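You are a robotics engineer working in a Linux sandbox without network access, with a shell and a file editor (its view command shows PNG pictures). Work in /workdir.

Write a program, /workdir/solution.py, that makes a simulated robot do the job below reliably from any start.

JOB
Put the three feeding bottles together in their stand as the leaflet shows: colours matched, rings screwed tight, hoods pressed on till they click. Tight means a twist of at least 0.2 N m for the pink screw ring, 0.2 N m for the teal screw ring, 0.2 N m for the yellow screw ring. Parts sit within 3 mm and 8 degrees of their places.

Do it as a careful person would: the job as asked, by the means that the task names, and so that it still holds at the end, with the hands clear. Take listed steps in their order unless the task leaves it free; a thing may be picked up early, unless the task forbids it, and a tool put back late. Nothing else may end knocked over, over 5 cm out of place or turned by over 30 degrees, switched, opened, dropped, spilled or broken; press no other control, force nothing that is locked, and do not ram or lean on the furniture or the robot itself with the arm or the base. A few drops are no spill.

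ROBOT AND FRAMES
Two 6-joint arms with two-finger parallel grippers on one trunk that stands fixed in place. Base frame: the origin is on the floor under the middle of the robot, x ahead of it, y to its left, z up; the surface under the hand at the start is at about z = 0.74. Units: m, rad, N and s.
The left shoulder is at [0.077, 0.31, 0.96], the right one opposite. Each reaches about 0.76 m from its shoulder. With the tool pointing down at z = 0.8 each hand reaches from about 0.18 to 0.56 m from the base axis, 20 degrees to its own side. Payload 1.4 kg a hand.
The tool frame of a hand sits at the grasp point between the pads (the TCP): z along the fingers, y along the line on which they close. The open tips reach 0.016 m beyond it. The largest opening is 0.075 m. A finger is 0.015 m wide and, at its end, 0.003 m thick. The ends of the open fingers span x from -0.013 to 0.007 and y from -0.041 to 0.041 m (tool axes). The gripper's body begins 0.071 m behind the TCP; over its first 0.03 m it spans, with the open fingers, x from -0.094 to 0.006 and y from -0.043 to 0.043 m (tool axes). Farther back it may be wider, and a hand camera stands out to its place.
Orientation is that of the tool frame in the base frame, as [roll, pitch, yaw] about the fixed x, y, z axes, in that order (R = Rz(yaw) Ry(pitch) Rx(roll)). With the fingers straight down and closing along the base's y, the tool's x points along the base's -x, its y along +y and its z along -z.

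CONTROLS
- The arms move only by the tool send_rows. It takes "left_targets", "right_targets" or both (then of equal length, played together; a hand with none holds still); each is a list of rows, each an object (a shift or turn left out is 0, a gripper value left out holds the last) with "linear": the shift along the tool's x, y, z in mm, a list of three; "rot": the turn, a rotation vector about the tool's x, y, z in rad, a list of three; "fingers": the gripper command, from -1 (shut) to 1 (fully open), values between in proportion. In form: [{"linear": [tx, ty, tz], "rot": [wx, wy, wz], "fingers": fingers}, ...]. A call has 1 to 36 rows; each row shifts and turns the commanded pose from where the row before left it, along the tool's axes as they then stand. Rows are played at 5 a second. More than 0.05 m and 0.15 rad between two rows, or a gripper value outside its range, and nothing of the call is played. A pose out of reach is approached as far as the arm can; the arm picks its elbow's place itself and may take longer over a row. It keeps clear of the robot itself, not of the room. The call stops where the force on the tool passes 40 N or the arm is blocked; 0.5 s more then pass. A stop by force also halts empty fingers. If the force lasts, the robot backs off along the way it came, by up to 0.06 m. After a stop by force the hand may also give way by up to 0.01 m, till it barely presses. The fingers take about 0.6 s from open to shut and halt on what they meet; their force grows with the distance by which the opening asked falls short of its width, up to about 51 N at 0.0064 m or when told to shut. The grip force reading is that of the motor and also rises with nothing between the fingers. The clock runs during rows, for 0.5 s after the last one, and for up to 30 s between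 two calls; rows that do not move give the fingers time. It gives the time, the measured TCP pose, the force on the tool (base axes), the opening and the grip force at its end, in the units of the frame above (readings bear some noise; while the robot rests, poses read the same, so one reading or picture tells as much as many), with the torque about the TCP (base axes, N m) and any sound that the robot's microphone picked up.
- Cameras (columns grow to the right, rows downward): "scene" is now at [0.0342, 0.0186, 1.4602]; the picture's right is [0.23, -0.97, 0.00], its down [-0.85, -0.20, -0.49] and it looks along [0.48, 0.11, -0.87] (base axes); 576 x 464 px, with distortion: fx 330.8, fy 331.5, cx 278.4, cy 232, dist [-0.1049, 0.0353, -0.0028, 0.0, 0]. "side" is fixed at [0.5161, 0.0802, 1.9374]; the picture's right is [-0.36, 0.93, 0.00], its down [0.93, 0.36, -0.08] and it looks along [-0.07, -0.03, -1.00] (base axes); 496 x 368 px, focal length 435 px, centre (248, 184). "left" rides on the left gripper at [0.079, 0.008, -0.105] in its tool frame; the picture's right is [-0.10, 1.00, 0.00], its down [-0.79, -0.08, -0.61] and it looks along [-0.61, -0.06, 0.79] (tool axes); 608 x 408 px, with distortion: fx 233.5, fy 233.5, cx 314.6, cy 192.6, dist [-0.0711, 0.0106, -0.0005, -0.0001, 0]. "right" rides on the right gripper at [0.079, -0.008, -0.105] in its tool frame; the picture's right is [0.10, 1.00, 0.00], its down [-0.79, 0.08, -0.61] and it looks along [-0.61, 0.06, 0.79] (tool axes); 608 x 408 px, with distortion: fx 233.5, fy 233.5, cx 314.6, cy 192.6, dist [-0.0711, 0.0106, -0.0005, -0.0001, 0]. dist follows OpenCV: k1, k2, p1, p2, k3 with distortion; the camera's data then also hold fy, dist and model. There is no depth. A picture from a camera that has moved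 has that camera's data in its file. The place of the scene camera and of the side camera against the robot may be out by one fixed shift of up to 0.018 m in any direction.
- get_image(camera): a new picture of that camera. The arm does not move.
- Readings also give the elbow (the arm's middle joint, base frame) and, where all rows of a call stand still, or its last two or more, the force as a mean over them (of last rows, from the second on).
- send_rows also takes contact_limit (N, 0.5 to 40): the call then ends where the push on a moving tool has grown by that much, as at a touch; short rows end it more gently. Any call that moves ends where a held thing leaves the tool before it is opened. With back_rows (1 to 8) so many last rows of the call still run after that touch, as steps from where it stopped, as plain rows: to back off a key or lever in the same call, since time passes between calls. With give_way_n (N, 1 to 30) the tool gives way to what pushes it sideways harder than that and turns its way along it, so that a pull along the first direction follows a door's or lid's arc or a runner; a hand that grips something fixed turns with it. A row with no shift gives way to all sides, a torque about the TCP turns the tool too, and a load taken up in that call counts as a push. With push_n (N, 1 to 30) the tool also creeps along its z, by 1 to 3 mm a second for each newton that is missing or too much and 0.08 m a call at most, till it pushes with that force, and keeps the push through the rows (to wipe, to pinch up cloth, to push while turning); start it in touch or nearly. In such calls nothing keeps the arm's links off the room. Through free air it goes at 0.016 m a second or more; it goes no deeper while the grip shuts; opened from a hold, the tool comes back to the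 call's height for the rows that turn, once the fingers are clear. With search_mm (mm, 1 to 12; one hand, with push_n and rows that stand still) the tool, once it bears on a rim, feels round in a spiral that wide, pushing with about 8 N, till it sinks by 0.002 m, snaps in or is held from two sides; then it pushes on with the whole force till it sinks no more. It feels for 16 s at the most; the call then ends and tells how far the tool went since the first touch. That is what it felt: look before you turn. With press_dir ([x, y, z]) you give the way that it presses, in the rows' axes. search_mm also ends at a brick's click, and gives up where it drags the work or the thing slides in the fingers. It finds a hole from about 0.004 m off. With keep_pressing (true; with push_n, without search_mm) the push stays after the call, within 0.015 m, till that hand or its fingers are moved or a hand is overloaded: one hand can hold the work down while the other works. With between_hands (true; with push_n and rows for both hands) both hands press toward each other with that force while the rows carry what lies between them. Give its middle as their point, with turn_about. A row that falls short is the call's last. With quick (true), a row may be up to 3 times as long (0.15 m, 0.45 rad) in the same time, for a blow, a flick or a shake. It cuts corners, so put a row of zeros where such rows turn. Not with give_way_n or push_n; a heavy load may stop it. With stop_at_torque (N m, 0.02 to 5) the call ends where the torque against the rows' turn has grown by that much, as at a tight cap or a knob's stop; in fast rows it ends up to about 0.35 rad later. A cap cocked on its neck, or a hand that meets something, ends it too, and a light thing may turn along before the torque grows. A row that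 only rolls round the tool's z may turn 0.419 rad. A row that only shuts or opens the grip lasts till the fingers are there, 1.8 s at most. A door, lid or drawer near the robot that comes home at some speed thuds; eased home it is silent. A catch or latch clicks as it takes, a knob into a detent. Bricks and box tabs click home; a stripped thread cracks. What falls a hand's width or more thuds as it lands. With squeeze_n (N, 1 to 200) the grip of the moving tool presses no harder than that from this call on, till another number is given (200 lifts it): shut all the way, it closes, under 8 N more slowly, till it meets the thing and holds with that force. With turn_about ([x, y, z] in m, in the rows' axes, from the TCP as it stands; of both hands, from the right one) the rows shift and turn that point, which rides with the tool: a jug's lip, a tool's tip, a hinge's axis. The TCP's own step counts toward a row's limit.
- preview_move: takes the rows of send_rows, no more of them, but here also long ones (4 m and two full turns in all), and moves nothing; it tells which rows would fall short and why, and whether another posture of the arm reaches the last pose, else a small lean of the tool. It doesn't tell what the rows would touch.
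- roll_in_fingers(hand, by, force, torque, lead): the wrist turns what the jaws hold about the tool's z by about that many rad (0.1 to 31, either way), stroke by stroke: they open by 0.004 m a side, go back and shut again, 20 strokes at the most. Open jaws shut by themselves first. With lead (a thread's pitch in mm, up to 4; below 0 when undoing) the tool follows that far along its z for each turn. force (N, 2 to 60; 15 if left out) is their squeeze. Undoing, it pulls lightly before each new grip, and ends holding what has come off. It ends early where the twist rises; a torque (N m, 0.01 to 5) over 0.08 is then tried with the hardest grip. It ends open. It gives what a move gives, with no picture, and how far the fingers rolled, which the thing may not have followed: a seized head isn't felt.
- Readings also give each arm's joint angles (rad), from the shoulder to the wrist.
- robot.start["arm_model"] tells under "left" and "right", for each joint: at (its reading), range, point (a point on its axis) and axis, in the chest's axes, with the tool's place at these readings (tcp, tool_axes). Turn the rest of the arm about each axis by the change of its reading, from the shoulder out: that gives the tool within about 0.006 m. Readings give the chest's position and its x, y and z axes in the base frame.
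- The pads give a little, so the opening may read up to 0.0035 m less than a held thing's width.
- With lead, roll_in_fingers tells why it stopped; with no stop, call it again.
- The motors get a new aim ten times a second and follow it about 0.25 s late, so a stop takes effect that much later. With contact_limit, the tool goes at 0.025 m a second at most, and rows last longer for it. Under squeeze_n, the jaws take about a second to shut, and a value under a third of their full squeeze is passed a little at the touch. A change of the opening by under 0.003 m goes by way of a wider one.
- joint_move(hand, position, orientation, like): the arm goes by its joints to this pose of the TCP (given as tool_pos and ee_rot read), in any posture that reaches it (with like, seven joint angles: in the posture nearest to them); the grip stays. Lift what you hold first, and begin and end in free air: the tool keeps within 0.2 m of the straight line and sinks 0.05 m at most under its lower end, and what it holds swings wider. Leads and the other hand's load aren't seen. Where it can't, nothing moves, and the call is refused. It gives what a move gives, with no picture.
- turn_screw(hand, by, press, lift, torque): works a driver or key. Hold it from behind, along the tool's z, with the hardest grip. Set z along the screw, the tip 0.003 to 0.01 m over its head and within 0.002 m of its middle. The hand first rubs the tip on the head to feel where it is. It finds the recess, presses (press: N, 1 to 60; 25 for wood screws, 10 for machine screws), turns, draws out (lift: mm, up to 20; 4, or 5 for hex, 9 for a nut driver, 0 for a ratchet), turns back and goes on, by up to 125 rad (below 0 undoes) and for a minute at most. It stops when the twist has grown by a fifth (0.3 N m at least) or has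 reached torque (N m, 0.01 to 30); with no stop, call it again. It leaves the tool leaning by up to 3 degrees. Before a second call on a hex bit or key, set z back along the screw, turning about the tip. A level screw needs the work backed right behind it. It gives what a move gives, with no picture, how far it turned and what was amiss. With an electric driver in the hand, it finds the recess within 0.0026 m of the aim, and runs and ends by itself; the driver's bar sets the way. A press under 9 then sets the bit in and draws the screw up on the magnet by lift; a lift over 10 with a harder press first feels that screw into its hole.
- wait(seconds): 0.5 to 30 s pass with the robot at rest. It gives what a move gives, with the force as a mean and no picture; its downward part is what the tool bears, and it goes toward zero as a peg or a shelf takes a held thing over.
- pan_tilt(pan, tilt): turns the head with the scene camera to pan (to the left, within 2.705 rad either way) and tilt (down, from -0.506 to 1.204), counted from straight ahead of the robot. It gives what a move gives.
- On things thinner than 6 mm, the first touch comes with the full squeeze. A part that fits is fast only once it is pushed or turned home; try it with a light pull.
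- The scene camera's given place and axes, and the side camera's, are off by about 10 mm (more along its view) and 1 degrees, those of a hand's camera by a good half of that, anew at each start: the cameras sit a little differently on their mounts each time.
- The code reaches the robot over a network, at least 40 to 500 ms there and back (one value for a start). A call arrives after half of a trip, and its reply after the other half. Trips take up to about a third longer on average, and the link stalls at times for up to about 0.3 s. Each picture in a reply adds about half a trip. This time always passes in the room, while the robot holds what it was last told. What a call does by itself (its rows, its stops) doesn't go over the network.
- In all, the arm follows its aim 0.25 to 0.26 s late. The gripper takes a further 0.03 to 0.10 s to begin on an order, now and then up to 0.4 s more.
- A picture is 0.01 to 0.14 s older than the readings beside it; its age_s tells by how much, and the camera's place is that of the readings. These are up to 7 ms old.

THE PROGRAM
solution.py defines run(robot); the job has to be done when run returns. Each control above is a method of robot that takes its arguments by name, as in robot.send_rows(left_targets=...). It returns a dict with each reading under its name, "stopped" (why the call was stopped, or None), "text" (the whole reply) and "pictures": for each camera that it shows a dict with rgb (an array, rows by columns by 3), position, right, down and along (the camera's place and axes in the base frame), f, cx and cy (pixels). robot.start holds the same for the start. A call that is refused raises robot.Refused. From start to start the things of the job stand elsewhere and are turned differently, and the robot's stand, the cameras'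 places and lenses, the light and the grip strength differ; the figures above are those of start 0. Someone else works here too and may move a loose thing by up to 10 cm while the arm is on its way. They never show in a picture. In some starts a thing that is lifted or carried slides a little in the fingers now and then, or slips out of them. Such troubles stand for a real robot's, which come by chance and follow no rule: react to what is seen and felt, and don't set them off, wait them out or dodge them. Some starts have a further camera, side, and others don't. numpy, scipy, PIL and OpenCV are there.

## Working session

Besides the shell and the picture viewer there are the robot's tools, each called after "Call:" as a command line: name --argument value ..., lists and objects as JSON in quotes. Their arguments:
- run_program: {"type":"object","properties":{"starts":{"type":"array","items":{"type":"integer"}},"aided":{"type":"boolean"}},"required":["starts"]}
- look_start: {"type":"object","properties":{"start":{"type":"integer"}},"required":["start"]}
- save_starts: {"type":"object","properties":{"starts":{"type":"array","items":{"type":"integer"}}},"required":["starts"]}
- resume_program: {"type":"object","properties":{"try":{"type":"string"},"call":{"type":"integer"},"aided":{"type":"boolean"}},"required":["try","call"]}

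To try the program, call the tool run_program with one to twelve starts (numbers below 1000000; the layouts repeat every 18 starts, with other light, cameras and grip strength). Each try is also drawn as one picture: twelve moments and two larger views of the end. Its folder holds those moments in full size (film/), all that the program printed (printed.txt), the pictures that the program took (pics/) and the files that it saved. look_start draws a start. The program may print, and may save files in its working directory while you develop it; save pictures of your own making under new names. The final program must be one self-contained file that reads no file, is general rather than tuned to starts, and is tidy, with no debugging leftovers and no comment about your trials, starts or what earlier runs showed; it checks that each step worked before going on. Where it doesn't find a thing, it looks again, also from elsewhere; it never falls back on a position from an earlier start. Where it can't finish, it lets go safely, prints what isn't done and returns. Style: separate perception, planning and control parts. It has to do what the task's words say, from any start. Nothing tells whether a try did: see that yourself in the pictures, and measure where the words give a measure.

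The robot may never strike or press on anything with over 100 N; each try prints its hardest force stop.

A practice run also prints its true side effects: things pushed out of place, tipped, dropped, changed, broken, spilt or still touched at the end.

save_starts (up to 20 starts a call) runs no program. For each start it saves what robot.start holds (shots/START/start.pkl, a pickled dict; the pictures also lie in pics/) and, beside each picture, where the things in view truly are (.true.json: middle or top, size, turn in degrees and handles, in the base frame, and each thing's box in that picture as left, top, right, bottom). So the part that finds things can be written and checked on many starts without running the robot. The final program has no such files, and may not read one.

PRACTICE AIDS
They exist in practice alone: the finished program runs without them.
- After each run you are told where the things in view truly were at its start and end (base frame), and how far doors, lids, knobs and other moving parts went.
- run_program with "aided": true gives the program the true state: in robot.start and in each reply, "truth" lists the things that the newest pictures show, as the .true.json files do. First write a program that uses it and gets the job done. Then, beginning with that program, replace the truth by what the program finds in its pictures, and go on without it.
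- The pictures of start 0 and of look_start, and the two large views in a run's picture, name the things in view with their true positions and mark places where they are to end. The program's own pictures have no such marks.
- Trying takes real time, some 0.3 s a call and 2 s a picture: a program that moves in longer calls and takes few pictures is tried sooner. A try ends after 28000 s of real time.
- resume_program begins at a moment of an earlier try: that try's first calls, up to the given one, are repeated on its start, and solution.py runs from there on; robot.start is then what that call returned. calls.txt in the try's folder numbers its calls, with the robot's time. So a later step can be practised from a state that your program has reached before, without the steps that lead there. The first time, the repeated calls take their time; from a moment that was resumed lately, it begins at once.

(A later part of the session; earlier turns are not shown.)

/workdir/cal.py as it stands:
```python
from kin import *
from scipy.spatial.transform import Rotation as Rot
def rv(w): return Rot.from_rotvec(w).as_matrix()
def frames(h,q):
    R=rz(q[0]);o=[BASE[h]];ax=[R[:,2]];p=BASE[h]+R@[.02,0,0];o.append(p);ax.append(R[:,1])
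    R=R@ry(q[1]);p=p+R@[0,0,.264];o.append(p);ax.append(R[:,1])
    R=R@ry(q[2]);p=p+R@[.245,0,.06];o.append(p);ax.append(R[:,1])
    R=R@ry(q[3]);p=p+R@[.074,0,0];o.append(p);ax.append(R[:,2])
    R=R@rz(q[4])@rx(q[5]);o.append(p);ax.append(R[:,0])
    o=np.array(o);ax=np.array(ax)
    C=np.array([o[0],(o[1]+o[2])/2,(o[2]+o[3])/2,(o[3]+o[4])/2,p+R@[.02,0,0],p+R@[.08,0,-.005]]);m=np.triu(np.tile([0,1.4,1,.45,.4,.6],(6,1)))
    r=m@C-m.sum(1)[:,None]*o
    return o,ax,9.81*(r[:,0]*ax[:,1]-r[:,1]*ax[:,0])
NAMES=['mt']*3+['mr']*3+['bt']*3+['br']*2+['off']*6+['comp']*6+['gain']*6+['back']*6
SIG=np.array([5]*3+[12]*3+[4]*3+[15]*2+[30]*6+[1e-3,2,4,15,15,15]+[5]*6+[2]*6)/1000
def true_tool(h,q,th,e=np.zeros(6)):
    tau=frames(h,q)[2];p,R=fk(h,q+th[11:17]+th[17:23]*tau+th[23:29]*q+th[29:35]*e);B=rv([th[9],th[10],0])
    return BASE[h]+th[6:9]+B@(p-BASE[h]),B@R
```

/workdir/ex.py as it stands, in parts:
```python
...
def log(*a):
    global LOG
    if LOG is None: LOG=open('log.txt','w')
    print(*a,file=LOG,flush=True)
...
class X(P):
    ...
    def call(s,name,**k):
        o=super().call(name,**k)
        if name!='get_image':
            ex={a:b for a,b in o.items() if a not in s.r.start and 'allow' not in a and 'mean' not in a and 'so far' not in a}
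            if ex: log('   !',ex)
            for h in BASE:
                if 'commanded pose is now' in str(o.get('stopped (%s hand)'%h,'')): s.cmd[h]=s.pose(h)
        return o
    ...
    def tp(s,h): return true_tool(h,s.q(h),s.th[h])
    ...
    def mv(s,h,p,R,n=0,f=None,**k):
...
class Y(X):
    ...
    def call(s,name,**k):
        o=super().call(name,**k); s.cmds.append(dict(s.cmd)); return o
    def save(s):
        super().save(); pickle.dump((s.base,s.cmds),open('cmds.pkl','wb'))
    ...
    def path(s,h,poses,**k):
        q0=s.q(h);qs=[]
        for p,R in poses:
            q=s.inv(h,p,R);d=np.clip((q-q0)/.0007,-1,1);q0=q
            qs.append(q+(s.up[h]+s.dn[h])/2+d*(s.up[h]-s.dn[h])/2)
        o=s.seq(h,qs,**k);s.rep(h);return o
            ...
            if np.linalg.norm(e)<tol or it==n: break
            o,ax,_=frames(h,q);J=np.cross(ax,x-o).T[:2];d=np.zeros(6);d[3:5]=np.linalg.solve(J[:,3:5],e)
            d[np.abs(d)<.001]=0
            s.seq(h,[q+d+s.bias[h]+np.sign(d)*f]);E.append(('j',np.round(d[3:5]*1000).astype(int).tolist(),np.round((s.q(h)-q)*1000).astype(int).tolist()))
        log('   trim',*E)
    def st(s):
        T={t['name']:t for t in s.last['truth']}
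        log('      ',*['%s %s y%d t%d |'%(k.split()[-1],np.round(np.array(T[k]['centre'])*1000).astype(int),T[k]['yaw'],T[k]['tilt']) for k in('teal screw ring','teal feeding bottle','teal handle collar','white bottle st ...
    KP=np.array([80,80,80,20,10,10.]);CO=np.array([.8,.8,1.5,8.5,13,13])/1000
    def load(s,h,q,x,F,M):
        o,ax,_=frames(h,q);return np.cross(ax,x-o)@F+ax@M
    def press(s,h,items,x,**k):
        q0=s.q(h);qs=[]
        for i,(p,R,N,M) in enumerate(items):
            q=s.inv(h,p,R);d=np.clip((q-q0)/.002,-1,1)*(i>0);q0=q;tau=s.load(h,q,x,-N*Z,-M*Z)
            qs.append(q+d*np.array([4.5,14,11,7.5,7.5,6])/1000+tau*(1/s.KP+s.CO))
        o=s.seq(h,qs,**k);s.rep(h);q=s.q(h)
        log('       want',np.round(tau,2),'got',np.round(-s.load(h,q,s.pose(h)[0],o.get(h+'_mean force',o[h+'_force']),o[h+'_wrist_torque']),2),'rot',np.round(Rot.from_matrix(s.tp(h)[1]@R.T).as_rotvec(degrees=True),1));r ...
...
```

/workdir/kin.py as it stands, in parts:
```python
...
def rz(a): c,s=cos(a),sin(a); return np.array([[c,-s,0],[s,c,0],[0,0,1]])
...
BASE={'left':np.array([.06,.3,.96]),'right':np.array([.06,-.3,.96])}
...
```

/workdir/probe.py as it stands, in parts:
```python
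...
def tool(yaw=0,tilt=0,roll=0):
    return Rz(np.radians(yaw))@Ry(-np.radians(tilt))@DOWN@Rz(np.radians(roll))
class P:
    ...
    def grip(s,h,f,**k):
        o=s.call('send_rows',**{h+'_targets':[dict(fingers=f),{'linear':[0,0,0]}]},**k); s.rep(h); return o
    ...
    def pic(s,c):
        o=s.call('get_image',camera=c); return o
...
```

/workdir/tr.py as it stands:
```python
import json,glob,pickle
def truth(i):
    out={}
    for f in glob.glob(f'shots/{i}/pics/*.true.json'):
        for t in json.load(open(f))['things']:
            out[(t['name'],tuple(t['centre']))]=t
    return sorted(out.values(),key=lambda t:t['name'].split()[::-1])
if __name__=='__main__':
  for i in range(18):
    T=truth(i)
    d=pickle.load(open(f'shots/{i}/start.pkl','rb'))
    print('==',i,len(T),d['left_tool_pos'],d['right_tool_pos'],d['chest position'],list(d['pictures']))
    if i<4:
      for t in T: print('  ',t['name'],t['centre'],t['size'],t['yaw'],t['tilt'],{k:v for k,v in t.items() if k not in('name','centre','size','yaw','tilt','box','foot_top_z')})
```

```bash
cd /workdir; cat runs/016*/log.txt | sed 's/| stand .455 125 754. y-90 t0 |//; s/| collar[^|]*//'
```

```text
185 r t252 [ 450.3 -250.8  949.3] e [  2   8  20 -15  -7   6] F [-1.1, -0.6, 0.0] T [-0.02, -0.05, -0.02] gap 0.075 0.1
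186 r t253 [ 450.3 -250.8  948.8] e [ 1  2 -1  2 -1 -2] F [0.4, 0.0, 0.3] T [0.01, 0.01, -0.01] gap 0.075 0.0
187 l t255 [455.8 125.7 875.1] e [ -3  -4 -12  13   2   0] F [-0.9, 0.4, -0.4] T [0.06, 0.0, -0.01] gap 0.0748 0.1
188 l t256 [458.6 124.1 916.5] e [-2 24  5 -2 -8  2] F [-1.0, 0.1, 0.1] T [0.0, -0.03, -0.01] gap 0.0748 0.1
189 l t260 [422.5 140.2 960.6] e [  7  16 -14   8   2  -8] F [1.1, -0.8, 0.8] T [-0.03, 0.05, 0.01] gap 0.0748 0.1
190 l t262 [422.4 140.3 960.2] e [0 0 1 0 0 0] F [0.6, 0.0, 0.0] T [0.0, 0.02, -0.03] gap 0.0748 0.1
191 l t264 [457.8 124.4 921.6] e [ -1 -21  24 -12   5  -5] F [-4.7, 2.3, -1.3] T [-0.01, -0.01, 0.0] gap 0.0748 0.1
194 l t268 [459.  124.3 879.9] e [  3  21 -16  14  -9   5] F [1.9, -0.4, 0.6] T [0.0, 0.03, 0.0] gap 0.0748 0.0
      [[0.5, 0.6, -0.9], [0.1, -0.1, -1.0], [-0.0, -0.7, -1.1]]
195 l t270 [459.3 124.7 879.5] e [ 2 17 -7  6 -4  4] F [2.1, -0.2, -0.7] T [-0.02, -0.01, -0.02] gap 0.0556 45.5
       ring [459 126 874] y-149 t1 | bottle [459 125 808] y-155 t1 
196 l t272 [459.4 125.5 878.3] e [  1 -22 -14   7   3   0] F [0.9, -0.2, 3.8] T [0.06, -0.03, 0.0] gap 0.0556 46.2
       want [ 0.    2.08  1.09 -0.17 -0.02  0.  ] got [ 0.15  1.49  0.99  0.12 -0.    0.01] rot [0.1 0.1 0. ]
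       ring [459 126 874] y-149 t1 | bottle [459 125 808] y-155 t1 
197 l t275 [459.2 125.4 876.8] e [  1 -46 -29  16   5   0] F [-0.9, 0.5, 7.5] T [0.09, -0.11, 0.02] gap 0.0556 45.0
       want [ 0.    4.16  2.17 -0.35 -0.03  0.  ] got [ 0.1   3.07  1.39 -0.47 -0.07  0.03] rot [0.2 0.3 0.1]
       ring [459 126 873] y-149 t1 | bottle [459 125 808] y-155 t1 
198 l t278 [459.3 125.4 875.6] e [  0 -73 -41  22   6  -1] F [0.2, -1.1, 14.3] T [0.19, -0.14, 0.03] gap 0.0556 45.7
       want [ 0.    6.24  3.26 -0.52 -0.05  0.  ] got [ 0.18  6.08  3.39 -0.22 -0.12  0.05] rot [0.2 0.3 0.1]
       ring [459 126 873] y-149 t1 | bottle [459 125 808] y-155 t1 
199 l t280 [459.1 125.4 874.5] e [  0 -98 -55  31   9  -1] F [0.7, -1.0, 17.1] T [0.16, -0.15, 0.01] gap 0.0556 45.9
       want [ 0.    8.31  4.35 -0.69 -0.06  0.  ] got [ 0.17  7.46  4.11 -0.31 -0.11  0.03] rot [0.3 0.4 0.1]
       ring [459 126 873] y-149 t1 | bottle [458 125 808] y-155 t0 
200 l t283 [458.4 125.3 873.3] e [   0 -126  -65   38   10   -2] F [1.0, -0.6, 22.5] T [0.2, -0.09, 0.0] gap 0.0556 45.5
       want [ 0.   10.39  5.43 -0.87 -0.08  0.  ] got [ 0.16  9.89  5.59 -0.32 -0.11  0.02] rot [0.3 0.5 0.1]
       ring [458 126 873] y-149 t1 | bottle [458 126 808] y-155 t1 
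201 l t286 [458.4 126.5 879.2] e [ 1  1  6 -2  4  0] F [-0.5, 0.4, -0.8] T [0.01, 0.0, -0.02] gap 0.0556 45.6
       want [0. 0. 0. 0. 0. 0.] got [-0.    0.2   0.02 -0.12 -0.02 -0.02] rot [0.3 0.2 0. ]
       ring [458 126 874] y-149 t1 | bottle [458 126 808] y-155 t0 
202 l t287 [458.4 126.3 879.2] e [ 1  2  5 -2  4  0] F [-1.7, 0.9, -0.5] T [-0.03, 0.01, -0.02] gap 0.0747 0.2
203 l t288 [458.6 125.8 921.7] e [  1 -15  15  -6   4   4] F [-3.2, 1.0, -0.7] T [0.01, 0.01, -0.01] gap 0.0747 0.1
204 l t292 [452.4 127.4 919.5] e [ -1  15 -10   9   0   5] F [2.2, -0.6, 0.9] T [0.01, -0.02, -0.02] gap 0.0747 0.0
207 l t295 [452.  128.5 879. ] e [-1 18  3 14 -5  3] F [1.7, -0.8, -1.1] T [-0.05, 0.01, 0.0] gap 0.0747 0.0
      [[-0.2, 0.0, -1.6], [-2.1, 0.7, -1.9], [-0.6, 0.6, -0.2]]
208 l t297 [454.7 128.2 881.4] e [ 1 15  0  7 -4  3] F [-0.2, 0.1, -0.4] T [0.04, 0.02, -0.02] gap 0.0556 45.0
       ring [459 125 873] y-149 t0 | bottle [458 125 808] y-155 t0 
209 l t300 [453.7 128.1 879.6] e [  1 -29 -22 -34   2   1] F [-0.3, 0.1, 6.8] T [0.02, 0.02, 0.0] gap 0.0556 45.2
       want [ 0.    2.08  1.65  0.49 -0.01 -0.01] got [0.1  2.27 1.78 0.48 0.04 0.01] rot [-0.1 -0.3  0.1]
       ring [458 125 873] y-149 t0 | bottle [458 125 808] y-155 t0 
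210 l t302 [452.8 127.8 878.2] e [  0 -55 -41 -65   4   2] F [-0.8, 0.9, 10.0] T [0.02, 0.05, 0.01] gap 0.0556 45.7
       want [ 0.    4.16  3.3   0.97 -0.02 -0.02] got [0.12 4.04 2.99 0.72 0.06 0.03] rot [-0.  -0.2  0. ]
       ring [459 125 873] y-149 t0 | bottle [459 125 808] y-155 t0 
211 l t305 [452.3 127.4 876.7] e [ -2 -81 -61 -98   5   3] F [-0.8, 0.0, 16.0] T [0.07, 0.06, -0.01] gap 0.0556 45.3
       want [ 0.    6.24  4.95  1.46 -0.04 -0.03] got [ 0.1   6.4   4.61  1.04  0.04 -0.01] rot [-0.  -0.1 -0.1]
       ring [459 125 873] y-149 t0 | bottle [459 125 808] y-155 t0 
212 l t308 [451.2 127.5 874.6] e [  -3 -105  -82 -126    7    3] F [-2.0, 0.3, 20.8] T [0.02, 0.04, -0.02] gap 0.0556 45.0
       want [ 0.    8.31  6.6   1.94 -0.05 -0.04] got [-0.1   8.41  6.    1.36  0.   -0.01] rot [ 0.1  0.2 -0.1]
       ring [459 125 873] y-149 t0 | bottle [459 125 808] y-155 t0 
213 l t310 [448.9 128.8 868.5] e [  -1 -122  -99 -156    5    5] F [-1.2, 0.6, 23.7] T [0.01, -0.01, -0.01] gap 0.0556 45.5
       want [ 0.   10.39  8.25  2.43 -0.06 -0.05] got [0.07 9.8  7.21 1.78 0.07 0.01] rot [ 0.4  1.1 -0.1]
       ring [460 125 873] y-149 t0 | bottle [460 125 808] y-155 t0 
214 l t313 [455.7 127.5 880.7] e [  2  -4   5 -19   0   2] F [-0.7, 0.5, -0.1] T [-0.05, -0.06, 0.01] gap 0.0556 45.4
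       want [0. 0. 0. 0. 0. 0.] got [ 0.19  0.34 -0.04 -0.12  0.09  0.04] rot [-0.4 -1.  -0. ]
       ring [460 125 873] y-149 t0 | bottle [460 125 808] y-155 t0 
215 l t314 [454.  128.4 880. ] e [  2  -4   5 -10   0   2] F [-0.1, 0.2, 0.8] T [0.01, -0.06, 0.0] gap 0.0747 0.0
216 l t315 [455.8 127.1 923.2] e [ 1 21 -3  3 -2  6] F [2.4, -0.2, -0.4] T [0.01, -0.01, -0.01] gap 0.0747 0.0
```

```bash
cd /workdir; sed -i 's/KP=np.array(\[80,80,80,20,10,10.\]);CO=np.array(\[.8,.8,1.5,8.5,13,13\])/KP=np.array([80,80,80,10,10,10.]);CO=np.array([1,1,1,8.5,8.5,8.5])/' ex.py; cat > solution.py <<'EOF'
import sys; sys.path.insert(0,'/workdir')
from ex import *
def run(robot):
    s=Y(robot,14,('016',190));h='left'
    try:
        x=np.array([.4595,.1250,.865]);tl=10
        def P(y,dz=0): R=tool(y,tl);return x-.014*R[:,2]+(.002+dz)*Z,R
        s.mv(h,*P(-24,.05));s.mv(h,*P(36,.04))
        for N in(12,12,12,12,12,12,20,28):
            s.mv(h,*P(36),1);s.grip(h,-1,squeeze_n=50)
            s.press(h,[(*P(36),n,0) for n in np.linspace(0,N,4)]+[(*P(y),N,0) for y in range(30,-25,-6)],x,still=2);s.st()
            s.press(h,[(*P(y),N,0) for y in range(-24,-85,-6)],x,still=2);s.st()
            s.press(h,[(*P(-84),n,0) for n in np.linspace(N,0,4)],x)
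            x[2]=[t for t in s.last['truth'] if 'teal s' in t['name']][0]['centre'][2]-.008
            s.grip(h,1);s.path(h,[P(y,.002) for y in range(-78,37,6)])
    finally: s.save()
EOF
```

```text
(no output)
```

Call:
resume_program --try "016_start14" --call 190 --aided true

```text
start 14: the program ran to its end; ended at 419 s after 64 calls; force stops 0; side effects: none; picture: runs/017_start14/film.png
truly, at the start (base frame, m): white bottle stand middle [0.455, 0.125, 0.754], turned -90.0 degrees; pink feeding bottle middle [0.644, 0.374, 0.802], turned 0.0 degrees; pink handle collar middle [0.522, 0.507, 0.775], turned -90.0 degrees; vent straw middle [0.336, -0.011, 0.753], turned -149.0 degrees; teat middle [0.554, -0.017, 0.76], turned 16.0 degrees; teal feeding bottle middle [0.522, 0.39, 0.806], turned -90.0 degrees; teal handle collar middle [0.325, 0.181, 0.767], turned -43.0 degrees; vent straw middle [0.641, -0.27, 0.753], turned -147.0 degrees; teat middle [0.392, -0.223, 0.764], turned -90.0 degrees; yellow feeding bottle middle [0.353, 0.448, 0.806], turned 101.0 degrees; yellow handle collar middle [0.272, 0.419, 0.767], turned 95.0 degrees; vent straw middle [0.529, -0.387, 0.753], turned -61.0 degrees; teat middle [0.697, -0.321, 0.76], turned -131.0 degrees; pink screw ring middle [0.428, -0.398, 0.75], turned -156.0 degrees; pink teat hood middle [0.643, -0.171, 0.766], turned 26.0 degrees; teal screw ring middle [0.257, -0.05, 0.75], turned 91.0 degrees
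truly, at the end (base frame, m): white bottle stand middle [0.455, 0.125, 0.754], turned -90.0 degrees; pink feeding bottle middle [0.644, 0.374, 0.802], turned 0.0 degrees; pink handle collar middle [0.522, 0.507, 0.775], turned -90.0 degrees; teat middle [0.458, 0.125, 0.892], turned -36.0 degrees; teal feeding bottle middle [0.458, 0.126, 0.808], turned 138.0 degrees; teal handle collar middle [0.458, 0.125, 0.825], turned -158.0 degrees; vent straw middle [0.641, -0.27, 0.753], turned -147.0 degrees; teat middle [0.392, -0.223, 0.764], turned -90.0 degrees; yellow feeding bottle middle [0.353, 0.448, 0.806], turned 101.0 degrees; yellow handle collar middle [0.272, 0.419, 0.767], turned 95.0 degrees; vent straw middle [0.529, -0.387, 0.753], turned -61.0 degrees; teat middle [0.697, -0.321, 0.76], turned -131.0 degrees; pink screw ring middle [0.428, -0.398, 0.75], turned -156.0 degrees; pink teat hood middle [0.643, -0.171, 0.766], turned 26.0 degrees; teal screw ring middle [0.458, 0.126, 0.868], turned -25.0 degrees; teal teat hood middle [0.297, -0.418, 0.766], turned 73.0 degrees
```

```bash
cd /workdir; grep -B2 -E "ring|!" runs/017*/log.txt | grep -v -E "want|^--" | sed 's/| stand .455 125 754. y-90 t0 |//; s/ gap.*//'
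```

```text
196 l t275 [456.2 125.2 875.5] e [  3 -57 -38 -14   9 -12] F [-2.0, -0.4, 10.4] T [0.07, -0.16, 0.0]
       ring [459 126 873] y152 t1 | bottle [459 126 808] y-156 t0 | collar [458 126 825] y-91 t0 
197 l t279 [458.1 126.4 875.1] e [  3 -59 -30 -31  20 -12] F [1.0, -1.0, 11.2] T [0.04, -0.18, 0.06]
       ring [460 126 872] y92 t1 | bottle [459 126 808] y-157 t1 | collar [459 126 825] y-93 t1 
204 l t294 [456.  124.2 875.6] e [  5 -61 -36 -17  -2 -10] F [-0.6, 0.0, 10.8] T [-0.05, 0.05, 0.03]
       ring [459 125 871] y31 t0 | bottle [459 125 808] y-159 t0 | collar [460 124 825] y-95 t0 
205 l t298 [456.5 126.3 875.3] e [  6 -61 -33 -21   8 -13] F [-0.2, -0.5, 9.2] T [0.11, 0.01, 0.03]
       ring [458 126 871] y-28 t1 | bottle [458 125 808] y-161 t1 | collar [459 124 825] y-97 t1 
212 l t314 [456.  125.6 876.1] e [  7 -64 -36 -13   3 -15] F [1.0, -1.1, 13.3] T [0.18, -0.03, 0.04]
       ring [459 126 870] y-88 t0 | bottle [459 126 808] y-163 t0 | collar [460 125 825] y-99 t0 
213 l t317 [457.  127.  875.1] e [  4 -63 -32 -20  17  -6] F [-1.7, 0.7, 9.4] T [0.08, -0.1, 0.03]
       ring [459 126 869] y-148 t0 | bottle [459 126 808] y-165 t0 | collar [459 125 825] y-101 t0 
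220 l t333 [456.  125.  874.2] e [  5 -62 -35 -16   4 -12] F [-0.1, -0.2, 12.3] T [0.05, -0.06, 0.04]
       ring [459 125 869] y152 t0 | bottle [459 125 808] y-166 t0 | collar [459 125 825] y-102 t0 
221 l t336 [457.3 126.8 873.4] e [  4 -65 -27 -28  15  -7] F [-0.7, 0.0, 10.5] T [0.05, -0.09, 0.04]
       ring [459 126 868] y92 t0 | bottle [459 126 808] y-167 t0 | collar [459 125 825] y-103 t0 
228 l t352 [455.1 125.7 874.6] e [  9 -69 -33 -11  -4 -16] F [-0.6, -0.9, 11.5] T [0.04, -0.01, 0.04]
       ring [458 126 868] y33 t0 | bottle [458 126 808] y-177 t0 | collar [459 125 825] y-113 t0 
229 l t355 [456.3 126.6 874.7] e [  5 -70 -32 -20  12 -25] F [0.3, -1.9, 12.5] T [0.12, 0.08, 0.13]
       ring [458 126 868] y-26 t1 | bottle [458 125 808] y127 t1 | collar [458 125 825] y-169 t1 
235 l t370 [455.3 125.9 871.7] e [  7 -63 -32 -15   3 -16] F [-0.5, -1.3, 9.8] T [0.13, -0.12, 0.07]
       ring [459 126 868] y-86 t0 | bottle [459 126 808] y68 t0 | collar [458 126 825] y132 t0 
236 l t374 [457.3 128.  871.5] e [  7 -62 -32 -22  16 -13] F [-2.6, 0.3, 11.1] T [0.1, -0.07, 0.08]
       ring [459 126 868] y-146 t1 | bottle [458 126 808] y8 t0 | collar [458 126 825] y72 t0 
242 l t388 [456.1 125.2 870.5] e [   5 -104  -62  -27    9  -23] F [-0.6, -0.9, 17.5] T [0.18, -0.05, 0.12]
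       ring [459 126 867] y155 t0 | bottle [459 126 808] y-47 t0 | collar [459 126 825] y17 t0 
243 l t392 [456.6 125.8 870.4] e [   3 -106  -56  -36   24  -16] F [-1.5, -0.5, 18.2] T [0.16, -0.2, 0.16]
       ring [459 126 867] y94 t0 | bottle [459 126 808] y-107 t0 | collar [459 126 825] y-43 t0 
250 l t407 [453.4 125.7 867.6] e [   8 -144  -85  -30    1  -28] F [0.6, -0.8, 26.4] T [0.16, -0.03, 0.17]
       ring [458 126 867] y35 t0 | bottle [458 125 808] y-161 t0 | collar [458 125 825] y-98 t0 
251 l t411 [454.  126.2 868.6] e [   4 -145  -86  -36   31  -28] F [0.9, -1.9, 28.1] T [0.1, 0.03, 0.17]
       ring [458 126 867] y-25 t0 | bottle [458 126 808] y139 t0 | collar [457 125 825] y-158 t0 
```

```bash
cd /workdir; cat > solution.py <<'EOF'
import sys; sys.path.insert(0,'/workdir')
from ex import *
def run(robot):
    s=Y(robot,14,('017',232));h='left'
    try:
        x=np.array([.4590,.1255,.860]);tl=10;b=np.array([.459,.1255,.757]);N=10
        def P(y,phi=0,dz=0):
            R=tool(y,tl);W=rx(np.radians(phi));return b+W@(x-.014*R[:,2]+(.002+dz)*Z-b),W@R
        s.mv(h,*P(36),1);s.grip(h,-1,squeeze_n=50);s.st();y=36;p0=0
        s.press(h,[(*P(36),n,0) for n in np.linspace(0,N,4)],x)
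        for phi in(2,4,5,6,7,8,9,10):
            s.press(h,[(*P(y,p),N,0) for p in np.linspace(p0,phi,4)]+[(*P(y-d,phi),N,0) for d in range(2,15,2)],x,still=4);s.st();y-=14;p0=phi
        s.press(h,[(*P(y+2,p),N*p/p0,0) for p in np.linspace(p0,0,8)],x,still=2);s.st()
        s.grip(h,1);s.mv(h,*P(y,0,.06));s.st();s.pic(h);s.pic('right')
    finally: s.save()
EOF
grep -E "^23[0-4]" runs/017*/log.txt
```

```text
230 l t357 [457.5 127.8 877.5] e [  3  -8   6   1  -9 -11] F [-0.3, 0.5, 0.3] T [0.02, 0.03, 0.04] gap 0.0556 45.0
231 l t358 [458.2 127.7 877.3] e [  3  -8   7  -3  -7 -10] F [0.0, 0.7, -0.2] T [-0.01, 0.03, -0.01] gap 0.0747 0.0
232 l t363 [459.3 124.2 879.1] e [ 0 -6 12 -7 -7 11] F [0.2, -0.6, 0.1] T [-0.01, -0.01, -0.01] gap 0.0747 0.2
233 l t364 [457.4 123.1 876.1] e [  5 -16  -2   3  -5   7] F [0.5, 0.1, 0.5] T [-0.01, 0.02, 0.0] gap 0.0747 0.0
234 l t366 [455.9 123.  873.6] e [  3 -16   8  -4  -4   4] F [-1.5, 1.5, 0.2] T [0.01, 0.01, -0.01] gap 0.0556 45.4
```

Call:
resume_program --try "017_start14" --call 232 --aided true

```text
start 14: the program ran to its end; ended at 406 s after 17 calls; force stops 0; side effects: none; picture: runs/018_start14/film.png
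truly, at the start (base frame, m): white bottle stand middle [0.455, 0.125, 0.754], turned -90.0 degrees; pink feeding bottle middle [0.644, 0.374, 0.802], turned 0.0 degrees; pink handle collar middle [0.522, 0.507, 0.775], turned -90.0 degrees; vent straw middle [0.336, -0.011, 0.753], turned -149.0 degrees; teat middle [0.554, -0.017, 0.76], turned 16.0 degrees; teal feeding bottle middle [0.522, 0.39, 0.806], turned -90.0 degrees; teal handle collar middle [0.325, 0.181, 0.767], turned -43.0 degrees; vent straw middle [0.641, -0.27, 0.753], turned -147.0 degrees; teat middle [0.392, -0.223, 0.764], turned -90.0 degrees; yellow feeding bottle middle [0.353, 0.448, 0.806], turned 101.0 degrees; yellow handle collar middle [0.272, 0.419, 0.767], turned 95.0 degrees; vent straw middle [0.529, -0.387, 0.753], turned -61.0 degrees; teat middle [0.697, -0.321, 0.76], turned -131.0 degrees; pink screw ring middle [0.428, -0.398, 0.75], turned -156.0 degrees; pink teat hood middle [0.643, -0.171, 0.766], turned 26.0 degrees; teal screw ring middle [0.257, -0.05, 0.75], turned 91.0 degrees
truly, at the end (base frame, m): white bottle stand middle [0.455, 0.125, 0.754], turned -90.0 degrees; pink feeding bottle middle [0.644, 0.374, 0.802], turned 0.0 degrees; pink handle collar middle [0.522, 0.507, 0.775], turned -90.0 degrees; teat middle [0.459, 0.125, 0.892], turned -145.0 degrees; teal feeding bottle middle [0.459, 0.125, 0.808], turned 31.0 degrees; teal handle collar middle [0.459, 0.126, 0.825], turned 95.0 degrees; vent straw middle [0.641, -0.27, 0.753], turned -147.0 degrees; teat middle [0.392, -0.223, 0.764], turned -90.0 degrees; yellow feeding bottle middle [0.353, 0.448, 0.806], turned 101.0 degrees; yellow handle collar middle [0.272, 0.419, 0.767], turned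 95.0 degrees; vent straw middle [0.529, -0.387, 0.753], turned -61.0 degrees; teat middle [0.697, -0.321, 0.76], turned -131.0 degrees; pink screw ring middle [0.428, -0.398, 0.75], turned -156.0 degrees; pink teat hood middle [0.643, -0.171, 0.766], turned 26.0 degrees; teal screw ring middle [0.459, 0.125, 0.867], turned -136.0 degrees; teal teat hood middle [0.297, -0.418, 0.766], turned 73.0 degrees
```

```bash
cd /workdir; cat runs/018*/log.txt | grep -v -E "want|^--" | sed 's/| stand .455 125 754. y-90 t0 |//; s/ gap.*//'
```

```text
234 l t365 [455.3 125.8 873.6] e [ 2 -2  6 -9 -7 -4] F [1.6, -0.1, 0.1] T [-0.02, 0.04, 0.02]
      [[1.2, -1.1, 0.6], [-1.7, 1.8, -2.2]]
235 l t367 [455.2 125.8 873.5] e [ 0 -1  5 -9 -4 -2] F [0.2, -0.1, -0.5] T [0.03, 0.0, -0.01]
       ring [457 127 868] y-26 t1 | bottle [458 126 808] y128 t1 | collar [457 126 825] y-168 t1 
236 l t369 [455.  126.  871.2] e [  1 -52 -23 -15  -7   3] F [0.2, 0.1, 8.4] T [0.15, 0.04, 0.04]
237 l t372 [454.6 121.7 871. ] e [  8 -52 -21  -4  -2 -10] F [-0.6, -1.2, 8.2] T [-0.04, 0.0, 0.04]
       ring [458 124 867] y-39 t0 | bottle [459 124 808] y115 t0 | collar [458 124 825] y179 t0 
238 l t376 [455.5 118.7 871.6] e [ 11 -55 -21   0   7  -7] F [0.5, 1.0, 8.3] T [-0.08, -0.02, 0.06]
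       ring [460 122 868] y-53 t2 | bottle [460 123 809] y101 t2 | collar [459 123 826] y165 t2 
239 l t380 [456.2 117.1 871.9] e [ 12 -55 -23   4  16 -11] F [0.9, 0.8, 9.6] T [-0.1, -0.04, 0.03]
       ring [460 120 868] y-66 t3 | bottle [460 123 809] y87 t3 | collar [459 122 826] y152 t3 
240 l t384 [456.7 115.9 872.2] e [ 14 -54 -25   5  21 -10] F [0.2, 1.0, 9.2] T [-0.06, -0.07, 0.04]
       ring [461 118 869] y-80 t4 | bottle [460 122 809] y74 t4 | collar [460 121 826] y138 t4 
241 l t388 [457.2 113.4 872.5] e [ 10 -52 -30   6  33  -7] F [0.1, 0.9, 9.3] T [-0.05, -0.08, 0.02]
       ring [461 115 869] y-95 t5 | bottle [460 120 810] y61 t5 | collar [460 119 827] y125 t5 
242 l t392 [457.6 112.3 872.5] e [ 14 -58 -22  -2  36 -15] F [-0.9, 1.3, 9.5] T [-0.04, -0.1, 0.13]
       ring [461 114 869] y-108 t6 | bottle [460 120 810] y50 t6 | collar [460 119 827] y114 t6 
243 l t395 [458.4 111.2 872.6] e [ 16 -58 -22   2  43 -23] F [-1.9, 1.7, 9.2] T [-0.12, -0.03, 0.17]
       ring [461 113 869] y-122 t7 | bottle [460 119 810] y45 t7 | collar [460 118 827] y109 t7 
244 l t399 [459.2 109.9 872.6] e [ 17 -60 -19   5  48 -21] F [-0.6, 1.9, 9.1] T [-0.13, -0.09, 0.17]
       ring [461 111 869] y-136 t7 | bottle [460 119 810] y32 t7 | collar [460 117 827] y96 t7 
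245 l t402 [459.9 130.8 873.8] e [-1 17 -8  2 17  0] F [2.5, -0.3, 0.4] T [0.06, -0.03, 0.03]
       ring [460 128 868] y-136 t1 | bottle [459 126 809] y31 t1 | collar [460 127 826] y95 t1 
246 l t404 [459.  129.5 873.9] e [ 0 15 -5  1  5 -2] F [1.6, -1.1, 0.3] T [0.0, 0.04, -0.04]
247 l t405 [457.4 127.5 932.2] e [  5   8  31 -22   2  -8] F [-2.5, 1.1, -0.7] T [0.01, 0.01, 0.03]
       ring [459 125 867] y-136 t0 | bottle [459 125 808] y31 t0 | collar [459 126 825] y95 t0 
```

```bash
cd /workdir; python3 - <<'EOF'
from off import *
for i in range(18):
    t=[t for t in truth(i) if 'stand' in t['name']][0];R=rz(np.radians(t['yaw']))
    W=[np.array(t['centre'])+R@[x,.0055,0] for x in(-.125,0,.125)]
    print(i,t['centre'][:2],t['yaw'],*['L%.2f R%.2f |'%tuple(np.linalg.norm((w-BASE[h])[:2]) for h in BASE) for w in W])
EOF
```

```text
0 [0.464, 0.236] -35.0 L0.31 R0.68 | L0.41 R0.68 | L0.53 R0.69 |
1 [0.505, 0.175] -90.0 L0.45 R0.75 | L0.47 R0.65 | L0.52 R0.57 |
2 [0.455, 0.175] -90.0 L0.40 R0.72 | L0.42 R0.62 | L0.47 R0.53 |
3 [0.405, 0.225] -90.0 L0.35 R0.74 | L0.36 R0.63 | L0.40 R0.53 |
4 [0.404, 0.191] 75.0 L0.38 R0.48 | L0.36 R0.60 | L0.37 R0.72 |
5 [0.455, 0.225] -90.0 L0.40 R0.76 | L0.41 R0.66 | L0.45 R0.57 |
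6 [0.385, 0.135] -89.0 L0.33 R0.65 | L0.37 R0.55 | L0.44 R0.45 |
7 [0.586, 0.133] -93.0 L0.54 R0.77 | L0.56 R0.69 | L0.60 R0.61 |
8 [0.549, 0.138] -89.0 L0.49 R0.75 | L0.52 R0.66 | L0.57 R0.59 |
9 [0.555, 0.125] -90.0 L0.50 R0.74 | L0.53 R0.66 | L0.58 R0.58 |
10 [0.37, 0.21] -19.0 L0.20 R0.59 | L0.32 R0.60 | L0.45 R0.64 |
11 [0.478, 0.187] 101.0 L0.50 R0.57 | L0.43 R0.64 | L0.39 R0.72 |
12 [0.455, 0.175] -90.0 L0.40 R0.72 | L0.42 R0.62 | L0.47 R0.53 |
13 [0.505, 0.125] -90.0 L0.45 R0.71 | L0.48 R0.62 | L0.54 R0.54 |
14 [0.455, 0.125] -90.0 L0.40 R0.68 | L0.44 R0.58 | L0.50 R0.50 |
15 [0.455, 0.175] -90.0 L0.40 R0.72 | L0.42 R0.62 | L0.47 R0.53 |
16 [0.521, 0.068] -95.0 L0.49 R0.69 | L0.52 R0.59 | L0.58 R0.52 |
17 [0.494, 0.15] -91.0 L0.44 R0.72 | L0.46 R0.63 | L0.52 R0.54 |
```

```bash
cd /workdir; sed -i 's/tau=s.load(h,q,x,-N\*Z,-M\*Z)/tau=s.load(h,q,x,-N*Z if np.ndim(N)==0 else N,-M*Z if np.ndim(M)==0 else M)/' ex.py; cat > solution.py <<'EOF'
import sys; sys.path.insert(0,'/workdir')
from ex import *
def run(robot):
    s=Y(robot,14,('017',232));h='left'
    try:
        x=np.array([.4595,.1255,.860]);tl=10;b=np.array([.4595,.1255,.746]);N=6
        def P(y,phi=0,dz=0):
            R=tool(y,tl);W=rx(np.radians(phi));return b+W@(x-.014*R[:,2]+(.002+dz)*Z-b)+.00046*phi*Z,W@R
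        def w(u): return np.array([0,-2*u,-N]),np.array([.3*u,0,0])
        s.mv(h,*P(36),3);s.grip(h,-1,squeeze_n=50);s.st();y=36;phi=6.5;u0=0
        s.press(h,[(*P(36,phi*n/N),n,0) for n in np.linspace(0,N,8)],x);s.st()
        for u in(1,1.5,2,2.5,3,3.5,4,5):
            s.press(h,[(*P(y,phi),*w(p)) for p in np.linspace(u0,u,3)]+[(*P(y-d,phi),*w(u)) for d in range(2,17,2)],x,still=4);s.st();y-=16;u0=u
        s.press(h,[(*P(y+3,phi),*w(p)) for p in np.linspace(u0,0,4)]+[(*P(y+3,p),N*p/phi,0) for p in np.linspace(phi,0,8)],x,still=2);s.st()
        s.grip(h,1);s.mv(h,*P(y,0,.06));s.st();s.pic(h);s.pic('right')
    finally: s.save()
EOF
```

```text
(no output)
```

Call:
resume_program --try "017_start14" --call 232 --aided true

```text
start 14: the program ran to its end; ended at 409 s after 19 calls; force stops 0; side effects: none; picture: runs/019_start14/film.png
truly, at the start (base frame, m): white bottle stand middle [0.455, 0.125, 0.754], turned -90.0 degrees; pink feeding bottle middle [0.644, 0.374, 0.802], turned 0.0 degrees; pink handle collar middle [0.522, 0.507, 0.775], turned -90.0 degrees; vent straw middle [0.336, -0.011, 0.753], turned -149.0 degrees; teat middle [0.554, -0.017, 0.76], turned 16.0 degrees; teal feeding bottle middle [0.522, 0.39, 0.806], turned -90.0 degrees; teal handle collar middle [0.325, 0.181, 0.767], turned -43.0 degrees; vent straw middle [0.641, -0.27, 0.753], turned -147.0 degrees; teat middle [0.392, -0.223, 0.764], turned -90.0 degrees; yellow feeding bottle middle [0.353, 0.448, 0.806], turned 101.0 degrees; yellow handle collar middle [0.272, 0.419, 0.767], turned 95.0 degrees; vent straw middle [0.529, -0.387, 0.753], turned -61.0 degrees; teat middle [0.697, -0.321, 0.76], turned -131.0 degrees; pink screw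 ring middle [0.428, -0.398, 0.75], turned -156.0 degrees; pink teat hood middle [0.643, -0.171, 0.766], turned 26.0 degrees; teal screw ring middle [0.257, -0.05, 0.75], turned 91.0 degrees
truly, at the end (base frame, m): white bottle stand middle [0.456, 0.113, 0.754], turned -93.0 degrees; pink feeding bottle middle [0.644, 0.374, 0.802], turned 0.0 degrees; pink handle collar middle [0.522, 0.507, 0.775], turned -90.0 degrees; teat middle [0.46, 0.113, 0.892], turned -154.0 degrees; teal feeding bottle middle [0.46, 0.113, 0.808], turned 21.0 degrees; teal handle collar middle [0.46, 0.113, 0.825], turned 85.0 degrees; vent straw middle [0.641, -0.27, 0.753], turned -147.0 degrees; teat middle [0.392, -0.223, 0.764], turned -90.0 degrees; yellow feeding bottle middle [0.353, 0.448, 0.806], turned 101.0 degrees; yellow handle collar middle [0.272, 0.419, 0.767], turned 95.0 degrees; vent straw middle [0.529, -0.387, 0.753], turned -61.0 degrees; teat middle [0.697, -0.321, 0.76], turned -131.0 degrees; pink screw ring middle [0.428, -0.398, 0.75], turned -156.0 degrees; pink teat hood middle [0.643, -0.171, 0.766], turned 26.0 degrees; teal screw ring middle [0.46, 0.113, 0.867], turned -152.0 degrees; teal teat hood middle [0.297, -0.418, 0.766], turned 73.0 degrees
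```

```bash
cd /workdir; cat runs/019*/log.txt | grep -v -E "want|^--" | sed 's/| stand .455 125 754. y-90 t0 |//; s/ gap.*//'
```

```text
236 l t367 [456.4 124.1 875. ] e [  3 -17  21 -11  -2   4] F [-0.5, 0.4, -0.7] T [-0.04, 0.0, -0.01]
      [[0.7, -1.1, 0.5], [0.2, -0.0, 0.9], [0.6, 0.4, -0.8], [-1.1, -0.0, -0.8]]
237 l t369 [457.2 124.2 875.6] e [  6 -15  17  -9  -5   4] F [-2.0, 0.5, -0.1] T [0.01, -0.01, -0.01]
       ring [459 125 868] y-27 t0 | bottle [459 125 808] y127 t0 | collar [458 124 825] y-169 t0 
238 l t371 [457.2 109.9 875.5] e [ 10 -47   0 -10  -6  16] F [-3.1, 1.4, 5.0] T [-0.08, -0.01, -0.02]
       ring [460 113 869] y-26 t6 | bottle [459 120 810] y128 t6 | collar [459 118 827] y-169 t6 
239 l t375 [456.5 108.9 876.1] e [ 13 -33 -14  22  25 -17] F [0.2, 1.1, 6.4] T [0.0, -0.02, 0.16]
       ring [459 113 869] y-41 t6 | bottle [459 120 810] y116 t6 | collar [459 117 827] y-180 t6 
240 l t379 [456.2 108.6 876.1] e [ 16 -34 -12  25  31 -11] F [0.6, 0.4, 6.0] T [0.06, 0.06, 0.13]
       ring [459 112 869] y-58 t7 | bottle [459 119 810] y106 t7 | collar [459 117 827] y169 t7 
241 l t383 [455.9 108.6 876.1] e [ 19 -35 -10  29  44 -18] F [-2.3, 2.9, 5.3] T [0.04, -0.02, 0.19]
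       ring [459 112 869] y-73 t7 | bottle [459 119 810] y91 t7 | collar [458 117 827] y155 t7 
242 l t387 [455.4 108.  876.1] e [ 19 -36  -8  28  53 -11] F [-1.1, 3.2, 4.3] T [0.04, -0.09, 0.12]
       ring [458 111 869] y-90 t7 | bottle [459 118 810] y75 t7 | collar [458 116 827] y139 t7 | stand [455 124 754] y-90 t0 |
243 l t390 [455.8 107.  876.3] e [ 21 -35  -7  25  61 -19] F [-1.3, 3.4, 5.8] T [0.02, -0.03, 0.2]
       ring [458 110 869] y-106 t7 | bottle [459 117 810] y66 t7 | collar [458 115 827] y130 t7 | stand [455 123 754] y-91 t0 |
244 l t394 [456.  105.1 876.3] e [ 20 -32 -11  32  70 -22] F [0.3, 2.1, 6.6] T [0.08, -0.02, 0.17]
       ring [458 108 869] y-122 t7 | bottle [459 115 810] y49 t7 | collar [458 113 827] y114 t7 | stand [456 121 754] y-91 t0 |
245 l t398 [456.9 104.  876.3] e [ 23 -32 -11  36  72 -22] F [0.2, 2.6, 6.7] T [0.11, 0.09, 0.19]
       ring [458 107 869] y-139 t7 | bottle [459 114 810] y35 t7 | collar [459 112 827] y99 t7 | stand [456 120 754] y-91 t0 |
246 l t402 [456.9  97.3 876.2] e [ 20 -35  -6  34  77 -33] F [-0.3, 1.7, 7.0] T [0.07, 0.03, 0.21]
       ring [458 100 869] y-155 t7 | bottle [459 107 810] y18 t7 | collar [459 105 827] y82 t7 | stand [456 113 754] y-93 t0 |
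247 l t405 [460.1 120.5 876.2] e [ -9  10  -7 -11 -20  -2] F [1.2, -2.4, 1.3] T [-0.03, 0.03, 0.01]
       ring [459 117 868] y-152 t2 | bottle [460 115 809] y21 t2 | collar [459 116 826] y85 t2 | stand [456 113 754] y-93 t0 |
248 l t407 [460.5 124.6 876. ] e [ -2  10  -6  -6 -14  -3] F [1.7, -1.3, 0.5] T [-0.05, 0.0, 0.06]
249 l t408 [459.1 128.1 935. ] e [ 3 12 17 -7 -7 -4] F [-0.5, 0.3, -0.7] T [-0.04, 0.02, 0.02]
       ring [460 113 867] y-152 t0 | bottle [460 113 808] y21 t0 | collar [460 113 825] y85 t0 | stand [456 113 754] y-93 t0 |
```

```bash
cd /workdir; cat > solution.py <<'EOF'
import sys; sys.path.insert(0,'/workdir')
from ex import *
def run(robot):
    s=Y(robot,14,('017',232));h='left'
    try:
        x=np.array([.4595,.1255,.860]);tl=10
        def P(y,dz=0):
            R=tool(y,tl);return x-.014*R[:,2]+(.002+dz)*Z,R
        s.mv(h,*P(36),3);s.grip(h,-1,squeeze_n=200);s.st();y=36;w0=np.zeros(3)
        for N,F in((20,0),(30,0),(34,0),(37,0),(34,3),(34,6),(34,8),(34,10)):
            w=np.array([0,-F,-N])
            s.press(h,[(*P(y),p,0) for p in np.linspace(w0,w,4)]+[(*P(y-d),w,0) for d in range(2,17,2)],x,still=8);s.st();y-=16;w0=w
            log('      Tz',np.mean([s.call('wait',seconds=.5)[h+'_wrist_torque'][2] for _ in range(4)]),s.last[h+'_mean force'])
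        s.press(h,[(*P(y+2),p,0) for p in np.linspace(w0,0,8)],x,still=2);s.st()
        s.grip(h,1);s.mv(h,*P(y,.06));s.st();s.pic(h);s.pic('right')
    finally: s.save()
EOF
```

```text
(no output)
```

Call:
resume_program --try "017_start14" --call 232 --aided true

```text
start 14: the program ran to its end; ended at 452 s after 49 calls; force stops 0; side effects: none; picture: runs/020_start14/film.png
truly, at the start (base frame, m): white bottle stand middle [0.455, 0.125, 0.754], turned -90.0 degrees; pink feeding bottle middle [0.644, 0.374, 0.802], turned 0.0 degrees; pink handle collar middle [0.522, 0.507, 0.775], turned -90.0 degrees; vent straw middle [0.336, -0.011, 0.753], turned -149.0 degrees; teat middle [0.554, -0.017, 0.76], turned 16.0 degrees; teal feeding bottle middle [0.522, 0.39, 0.806], turned -90.0 degrees; teal handle collar middle [0.325, 0.181, 0.767], turned -43.0 degrees; vent straw middle [0.641, -0.27, 0.753], turned -147.0 degrees; teat middle [0.392, -0.223, 0.764], turned -90.0 degrees; yellow feeding bottle middle [0.353, 0.448, 0.806], turned 101.0 degrees; yellow handle collar middle [0.272, 0.419, 0.767], turned 95.0 degrees; vent straw middle [0.529, -0.387, 0.753], turned -61.0 degrees; teat middle [0.697, -0.321, 0.76], turned -131.0 degrees; pink screw ring middle [0.428, -0.398, 0.75], turned -156.0 degrees; pink teat hood middle [0.643, -0.171, 0.766], turned 26.0 degrees; teal screw ring middle [0.257, -0.05, 0.75], turned 91.0 degrees
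truly, at the end (base frame, m): white bottle stand middle [0.485, 0.079, 0.754], turned -92.0 degrees; pink feeding bottle middle [0.644, 0.374, 0.802], turned 0.0 degrees; pink handle collar middle [0.522, 0.507, 0.775], turned -90.0 degrees; teat middle [0.356, 0.101, 0.756], turned -34.0 degrees; teal feeding bottle middle [0.432, 0.11, 0.793], turned 154.0 degrees; teal handle collar middle [0.413, 0.108, 0.782], turned 104.0 degrees; vent straw middle [0.641, -0.27, 0.753], turned -147.0 degrees; teat middle [0.393, -0.239, 0.764], turned -92.0 degrees; yellow feeding bottle middle [0.353, 0.448, 0.806], turned 101.0 degrees; yellow handle collar middle [0.272, 0.419, 0.767], turned 95.0 degrees; vent straw middle [0.532, -0.395, 0.753], turned -75.0 degrees; teat middle [0.697, -0.321, 0.76], turned -131.0 degrees; pink screw ring middle [0.427, -0.402, 0.75], turned -156.0 degrees; pink teat hood middle [0.643, -0.171, 0.766], turned 26.0 degrees; teal screw ring middle [0.379, 0.103, 0.767], turned -45.0 degrees; teal teat hood middle [0.297, -0.418, 0.766], turned 73.0 degrees
```

```bash
cd /workdir; cat runs/020*/log.txt | grep -v -E "want|^--" | sed 's/| stand .455 125 754. y-90 t0 |//; s/ gap.*//'
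```

```text
235 l t366 [458.  123.9 875.9] e [  5  -3  -3  -4 -12   4] F [0.3, -0.1, -0.1] T [0.01, 0.0, -0.02]
      [[1.1, -1.1, 0.9], [1.0, 0.2, 0.5], [0.5, -0.1, 0.1]]
236 l t368 [456.9 124.  875.1] e [  4  -4   3  -7 -11   4] F [0.4, -1.2, 1.3] T [-0.05, 0.01, 0.0]
       ring [459 125 868] y-27 t0 | bottle [459 125 808] y127 t0 | collar [458 124 825] y-169 t0 
237 l t373 [455.7 125.5 870.6] e [   5 -105  -61  -18  -10  -13] F [-0.6, -1.9, 19.2] T [0.07, -0.11, 0.06]
       ring [459 126 867] y-42 t0 | bottle [459 126 808] y114 t0 | collar [458 125 825] y177 t0 
      Tz 0.030000000000000002 [-0.17, -0.27, 19.61]
242 l t383 [452.  126.1 863.2] e [   5 -145  -91  -26  -12  -24] F [0.3, -1.0, 26.4] T [0.22, -0.15, 0.1]
       ring [459 126 867] y-57 t1 | bottle [458 126 808] y107 t0 | collar [458 126 825] y170 t0 
      Tz 0.04 [0.01, -0.55, 27.15]
247 l t393 [451.9 126.9 862.4] e [   6 -164 -107  -31   -4  -27] F [0.4, -1.1, 30.7] T [0.27, -0.15, 0.09]
       ring [458 127 867] y-73 t1 | bottle [458 126 808] y94 t1 | collar [458 126 825] y157 t1 
      Tz 0.0475 [0.47, -0.67, 31.49]
   ! {'stopped in row 7 (left hand)': 'the arm was blocked; the commanded pose is now the measured one'}
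252 l t400 [455.8 126.1 873.8] e [  14 -205 -125  -36   55 -271] F [0.3, 0.5, 5.3] T [0.11, -0.02, 0.02]
       ring [458 127 868] y-74 t1 | bottle [458 126 808] y92 t0 | collar [458 126 825] y156 t1 
      Tz -0.0025 [0.03, 0.51, 4.1]
257 l t410 [456.6 123.2 874.7] e [  23 -186 -113  -20  123 -271] F [-1.1, 1.7, 0.4] T [0.2, 0.03, 0.04]
       ring [459 125 868] y-90 t1 | bottle [459 124 808] y77 t1 | collar [458 124 825] y140 t1 | stand [455 124 754] y-90 t0 |
      Tz 0.022500000000000003 [-0.41, 1.61, 0.86]
262 l t420 [462.7 107.  876. ] e [  27 -183 -112  -41  141 -273] F [-2.4, 2.4, -0.1] T [0.21, 0.06, 0.01]
       ring [465 108 869] y-107 t4 | bottle [466 104 809] y60 t4 | collar [465 105 826] y124 t4 | stand [463 101 754] y-91 t0 |
      Tz 0.01 [-1.36, 2.05, 0.32]
267 l t430 [467.  101.6 875.9] e [  33 -182 -108  -51  167 -279] F [-1.7, 3.6, 0.5] T [0.31, 0.1, 0.06]
       ring [468 102 869] y-124 t4 | bottle [470  98 810] y43 t4 | collar [469  99 827] y107 t4 | stand [467  94 754] y-91 t0 |
      Tz 0.0375 [-1.67, 2.63, 0.23]
272 l t440 [475.2  86.4 876.7] e [  31 -177 -109  -85  167 -288] F [-1.1, 1.2, 0.7] T [0.38, 0.17, 0.11]
       ring [477  86 870] y-141 t7 | bottle [480  80 811] y26 t7 | collar [479  82 827] y90 t7 | stand [479  75 754] y-93 t0 |
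      Tz 0.0325 [-0.43, 1.73, 0.81]
277 l t448 [491.5 122.6 968.4] e [ -12 -180  -45  -97  129 -260] F [0.1, 0.4, -1.5] T [-0.01, -0.02, 0.0]
       ring [494 119 961] y-136 t17 | bottle [510 120 904] y30 t17 | collar [505 120 920] y93 t17 | stand [485  79 754] y-92 t0 |
278 l t450 [491.9 123.  970. ] e [ -12 -184  -42 -101  132 -259] F [0.7, -0.2, -0.5] T [-0.01, 0.0, -0.01]
279 l t451 [ 477.5  128.4 1025.8] e [ -21 -212    5 -133  145 -288] F [-0.4, 0.2, -1.6] T [-0.03, -0.02, 0.01]
       ring [379 103 767] y-45 t115 | bottle [432 110 793] y154 t115 | collar [413 108 782] y104 t113 | stand [485  79 754] y-92 t0 |
```

```bash
cd /workdir; python3 - <<'EOF'
s=open('ex.py').read()
s=s.replace("""if 'commanded pose is now' in str(o.get('stopped (%s hand)'%h,'')): s.cmd""","""if any(h in a and 'commanded pose is now' in str(b) for a,b in o.items()): s.cmd""")
open('ex.py','w').write(s)
EOF
cat > solution.py <<'EOF'
import sys; sys.path.insert(0,'/workdir')
from ex import *
def run(robot):
    s=Y(robot,14,('017',232));h='left'
    try:
        x=np.array([.4595,.1255,.860]);tl=10
        def P(y,dz=0):
            R=tool(y,tl);return x-.014*R[:,2]+(.002+dz)*Z,R
        for L in(((15,0,0),(22,0,0),(28,0,0),(32,0,0)),((28,0,.15),(28,0,.2),(28,0,.25),(28,0,.3)),((28,3,0),(28,5,0),(28,7,0),(28,8,0))):
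            s.mv(h,*P(36),3);s.grip(h,-1,squeeze_n=200);s.st();y=36
            for N,F,T in L:
                w=np.array([0,-F,-N]);log('==',N,F,T)
                s.press(h,[(*P(y),p,0) for p in np.linspace(0,w,6)],x)
                o=s.press(h,[(*P(y-d),w,0) for d in range(0,31,6)],x,**(dict(stop_at_torque=T) if T else {}));s.st()
                R=s.tp(h)[1];y=np.degrees(np.arctan2(-R[0,1],R[1,1]))
                s.press(h,[(*P(y),p,0) for p in np.linspace(0 if o['stopped'] else w,0,5)],x)
            s.grip(h,1);s.path(h,[P(a,.002) for a in np.arange(y,37,6)])
    finally: s.save()
EOF
```

```text
(no output)
```

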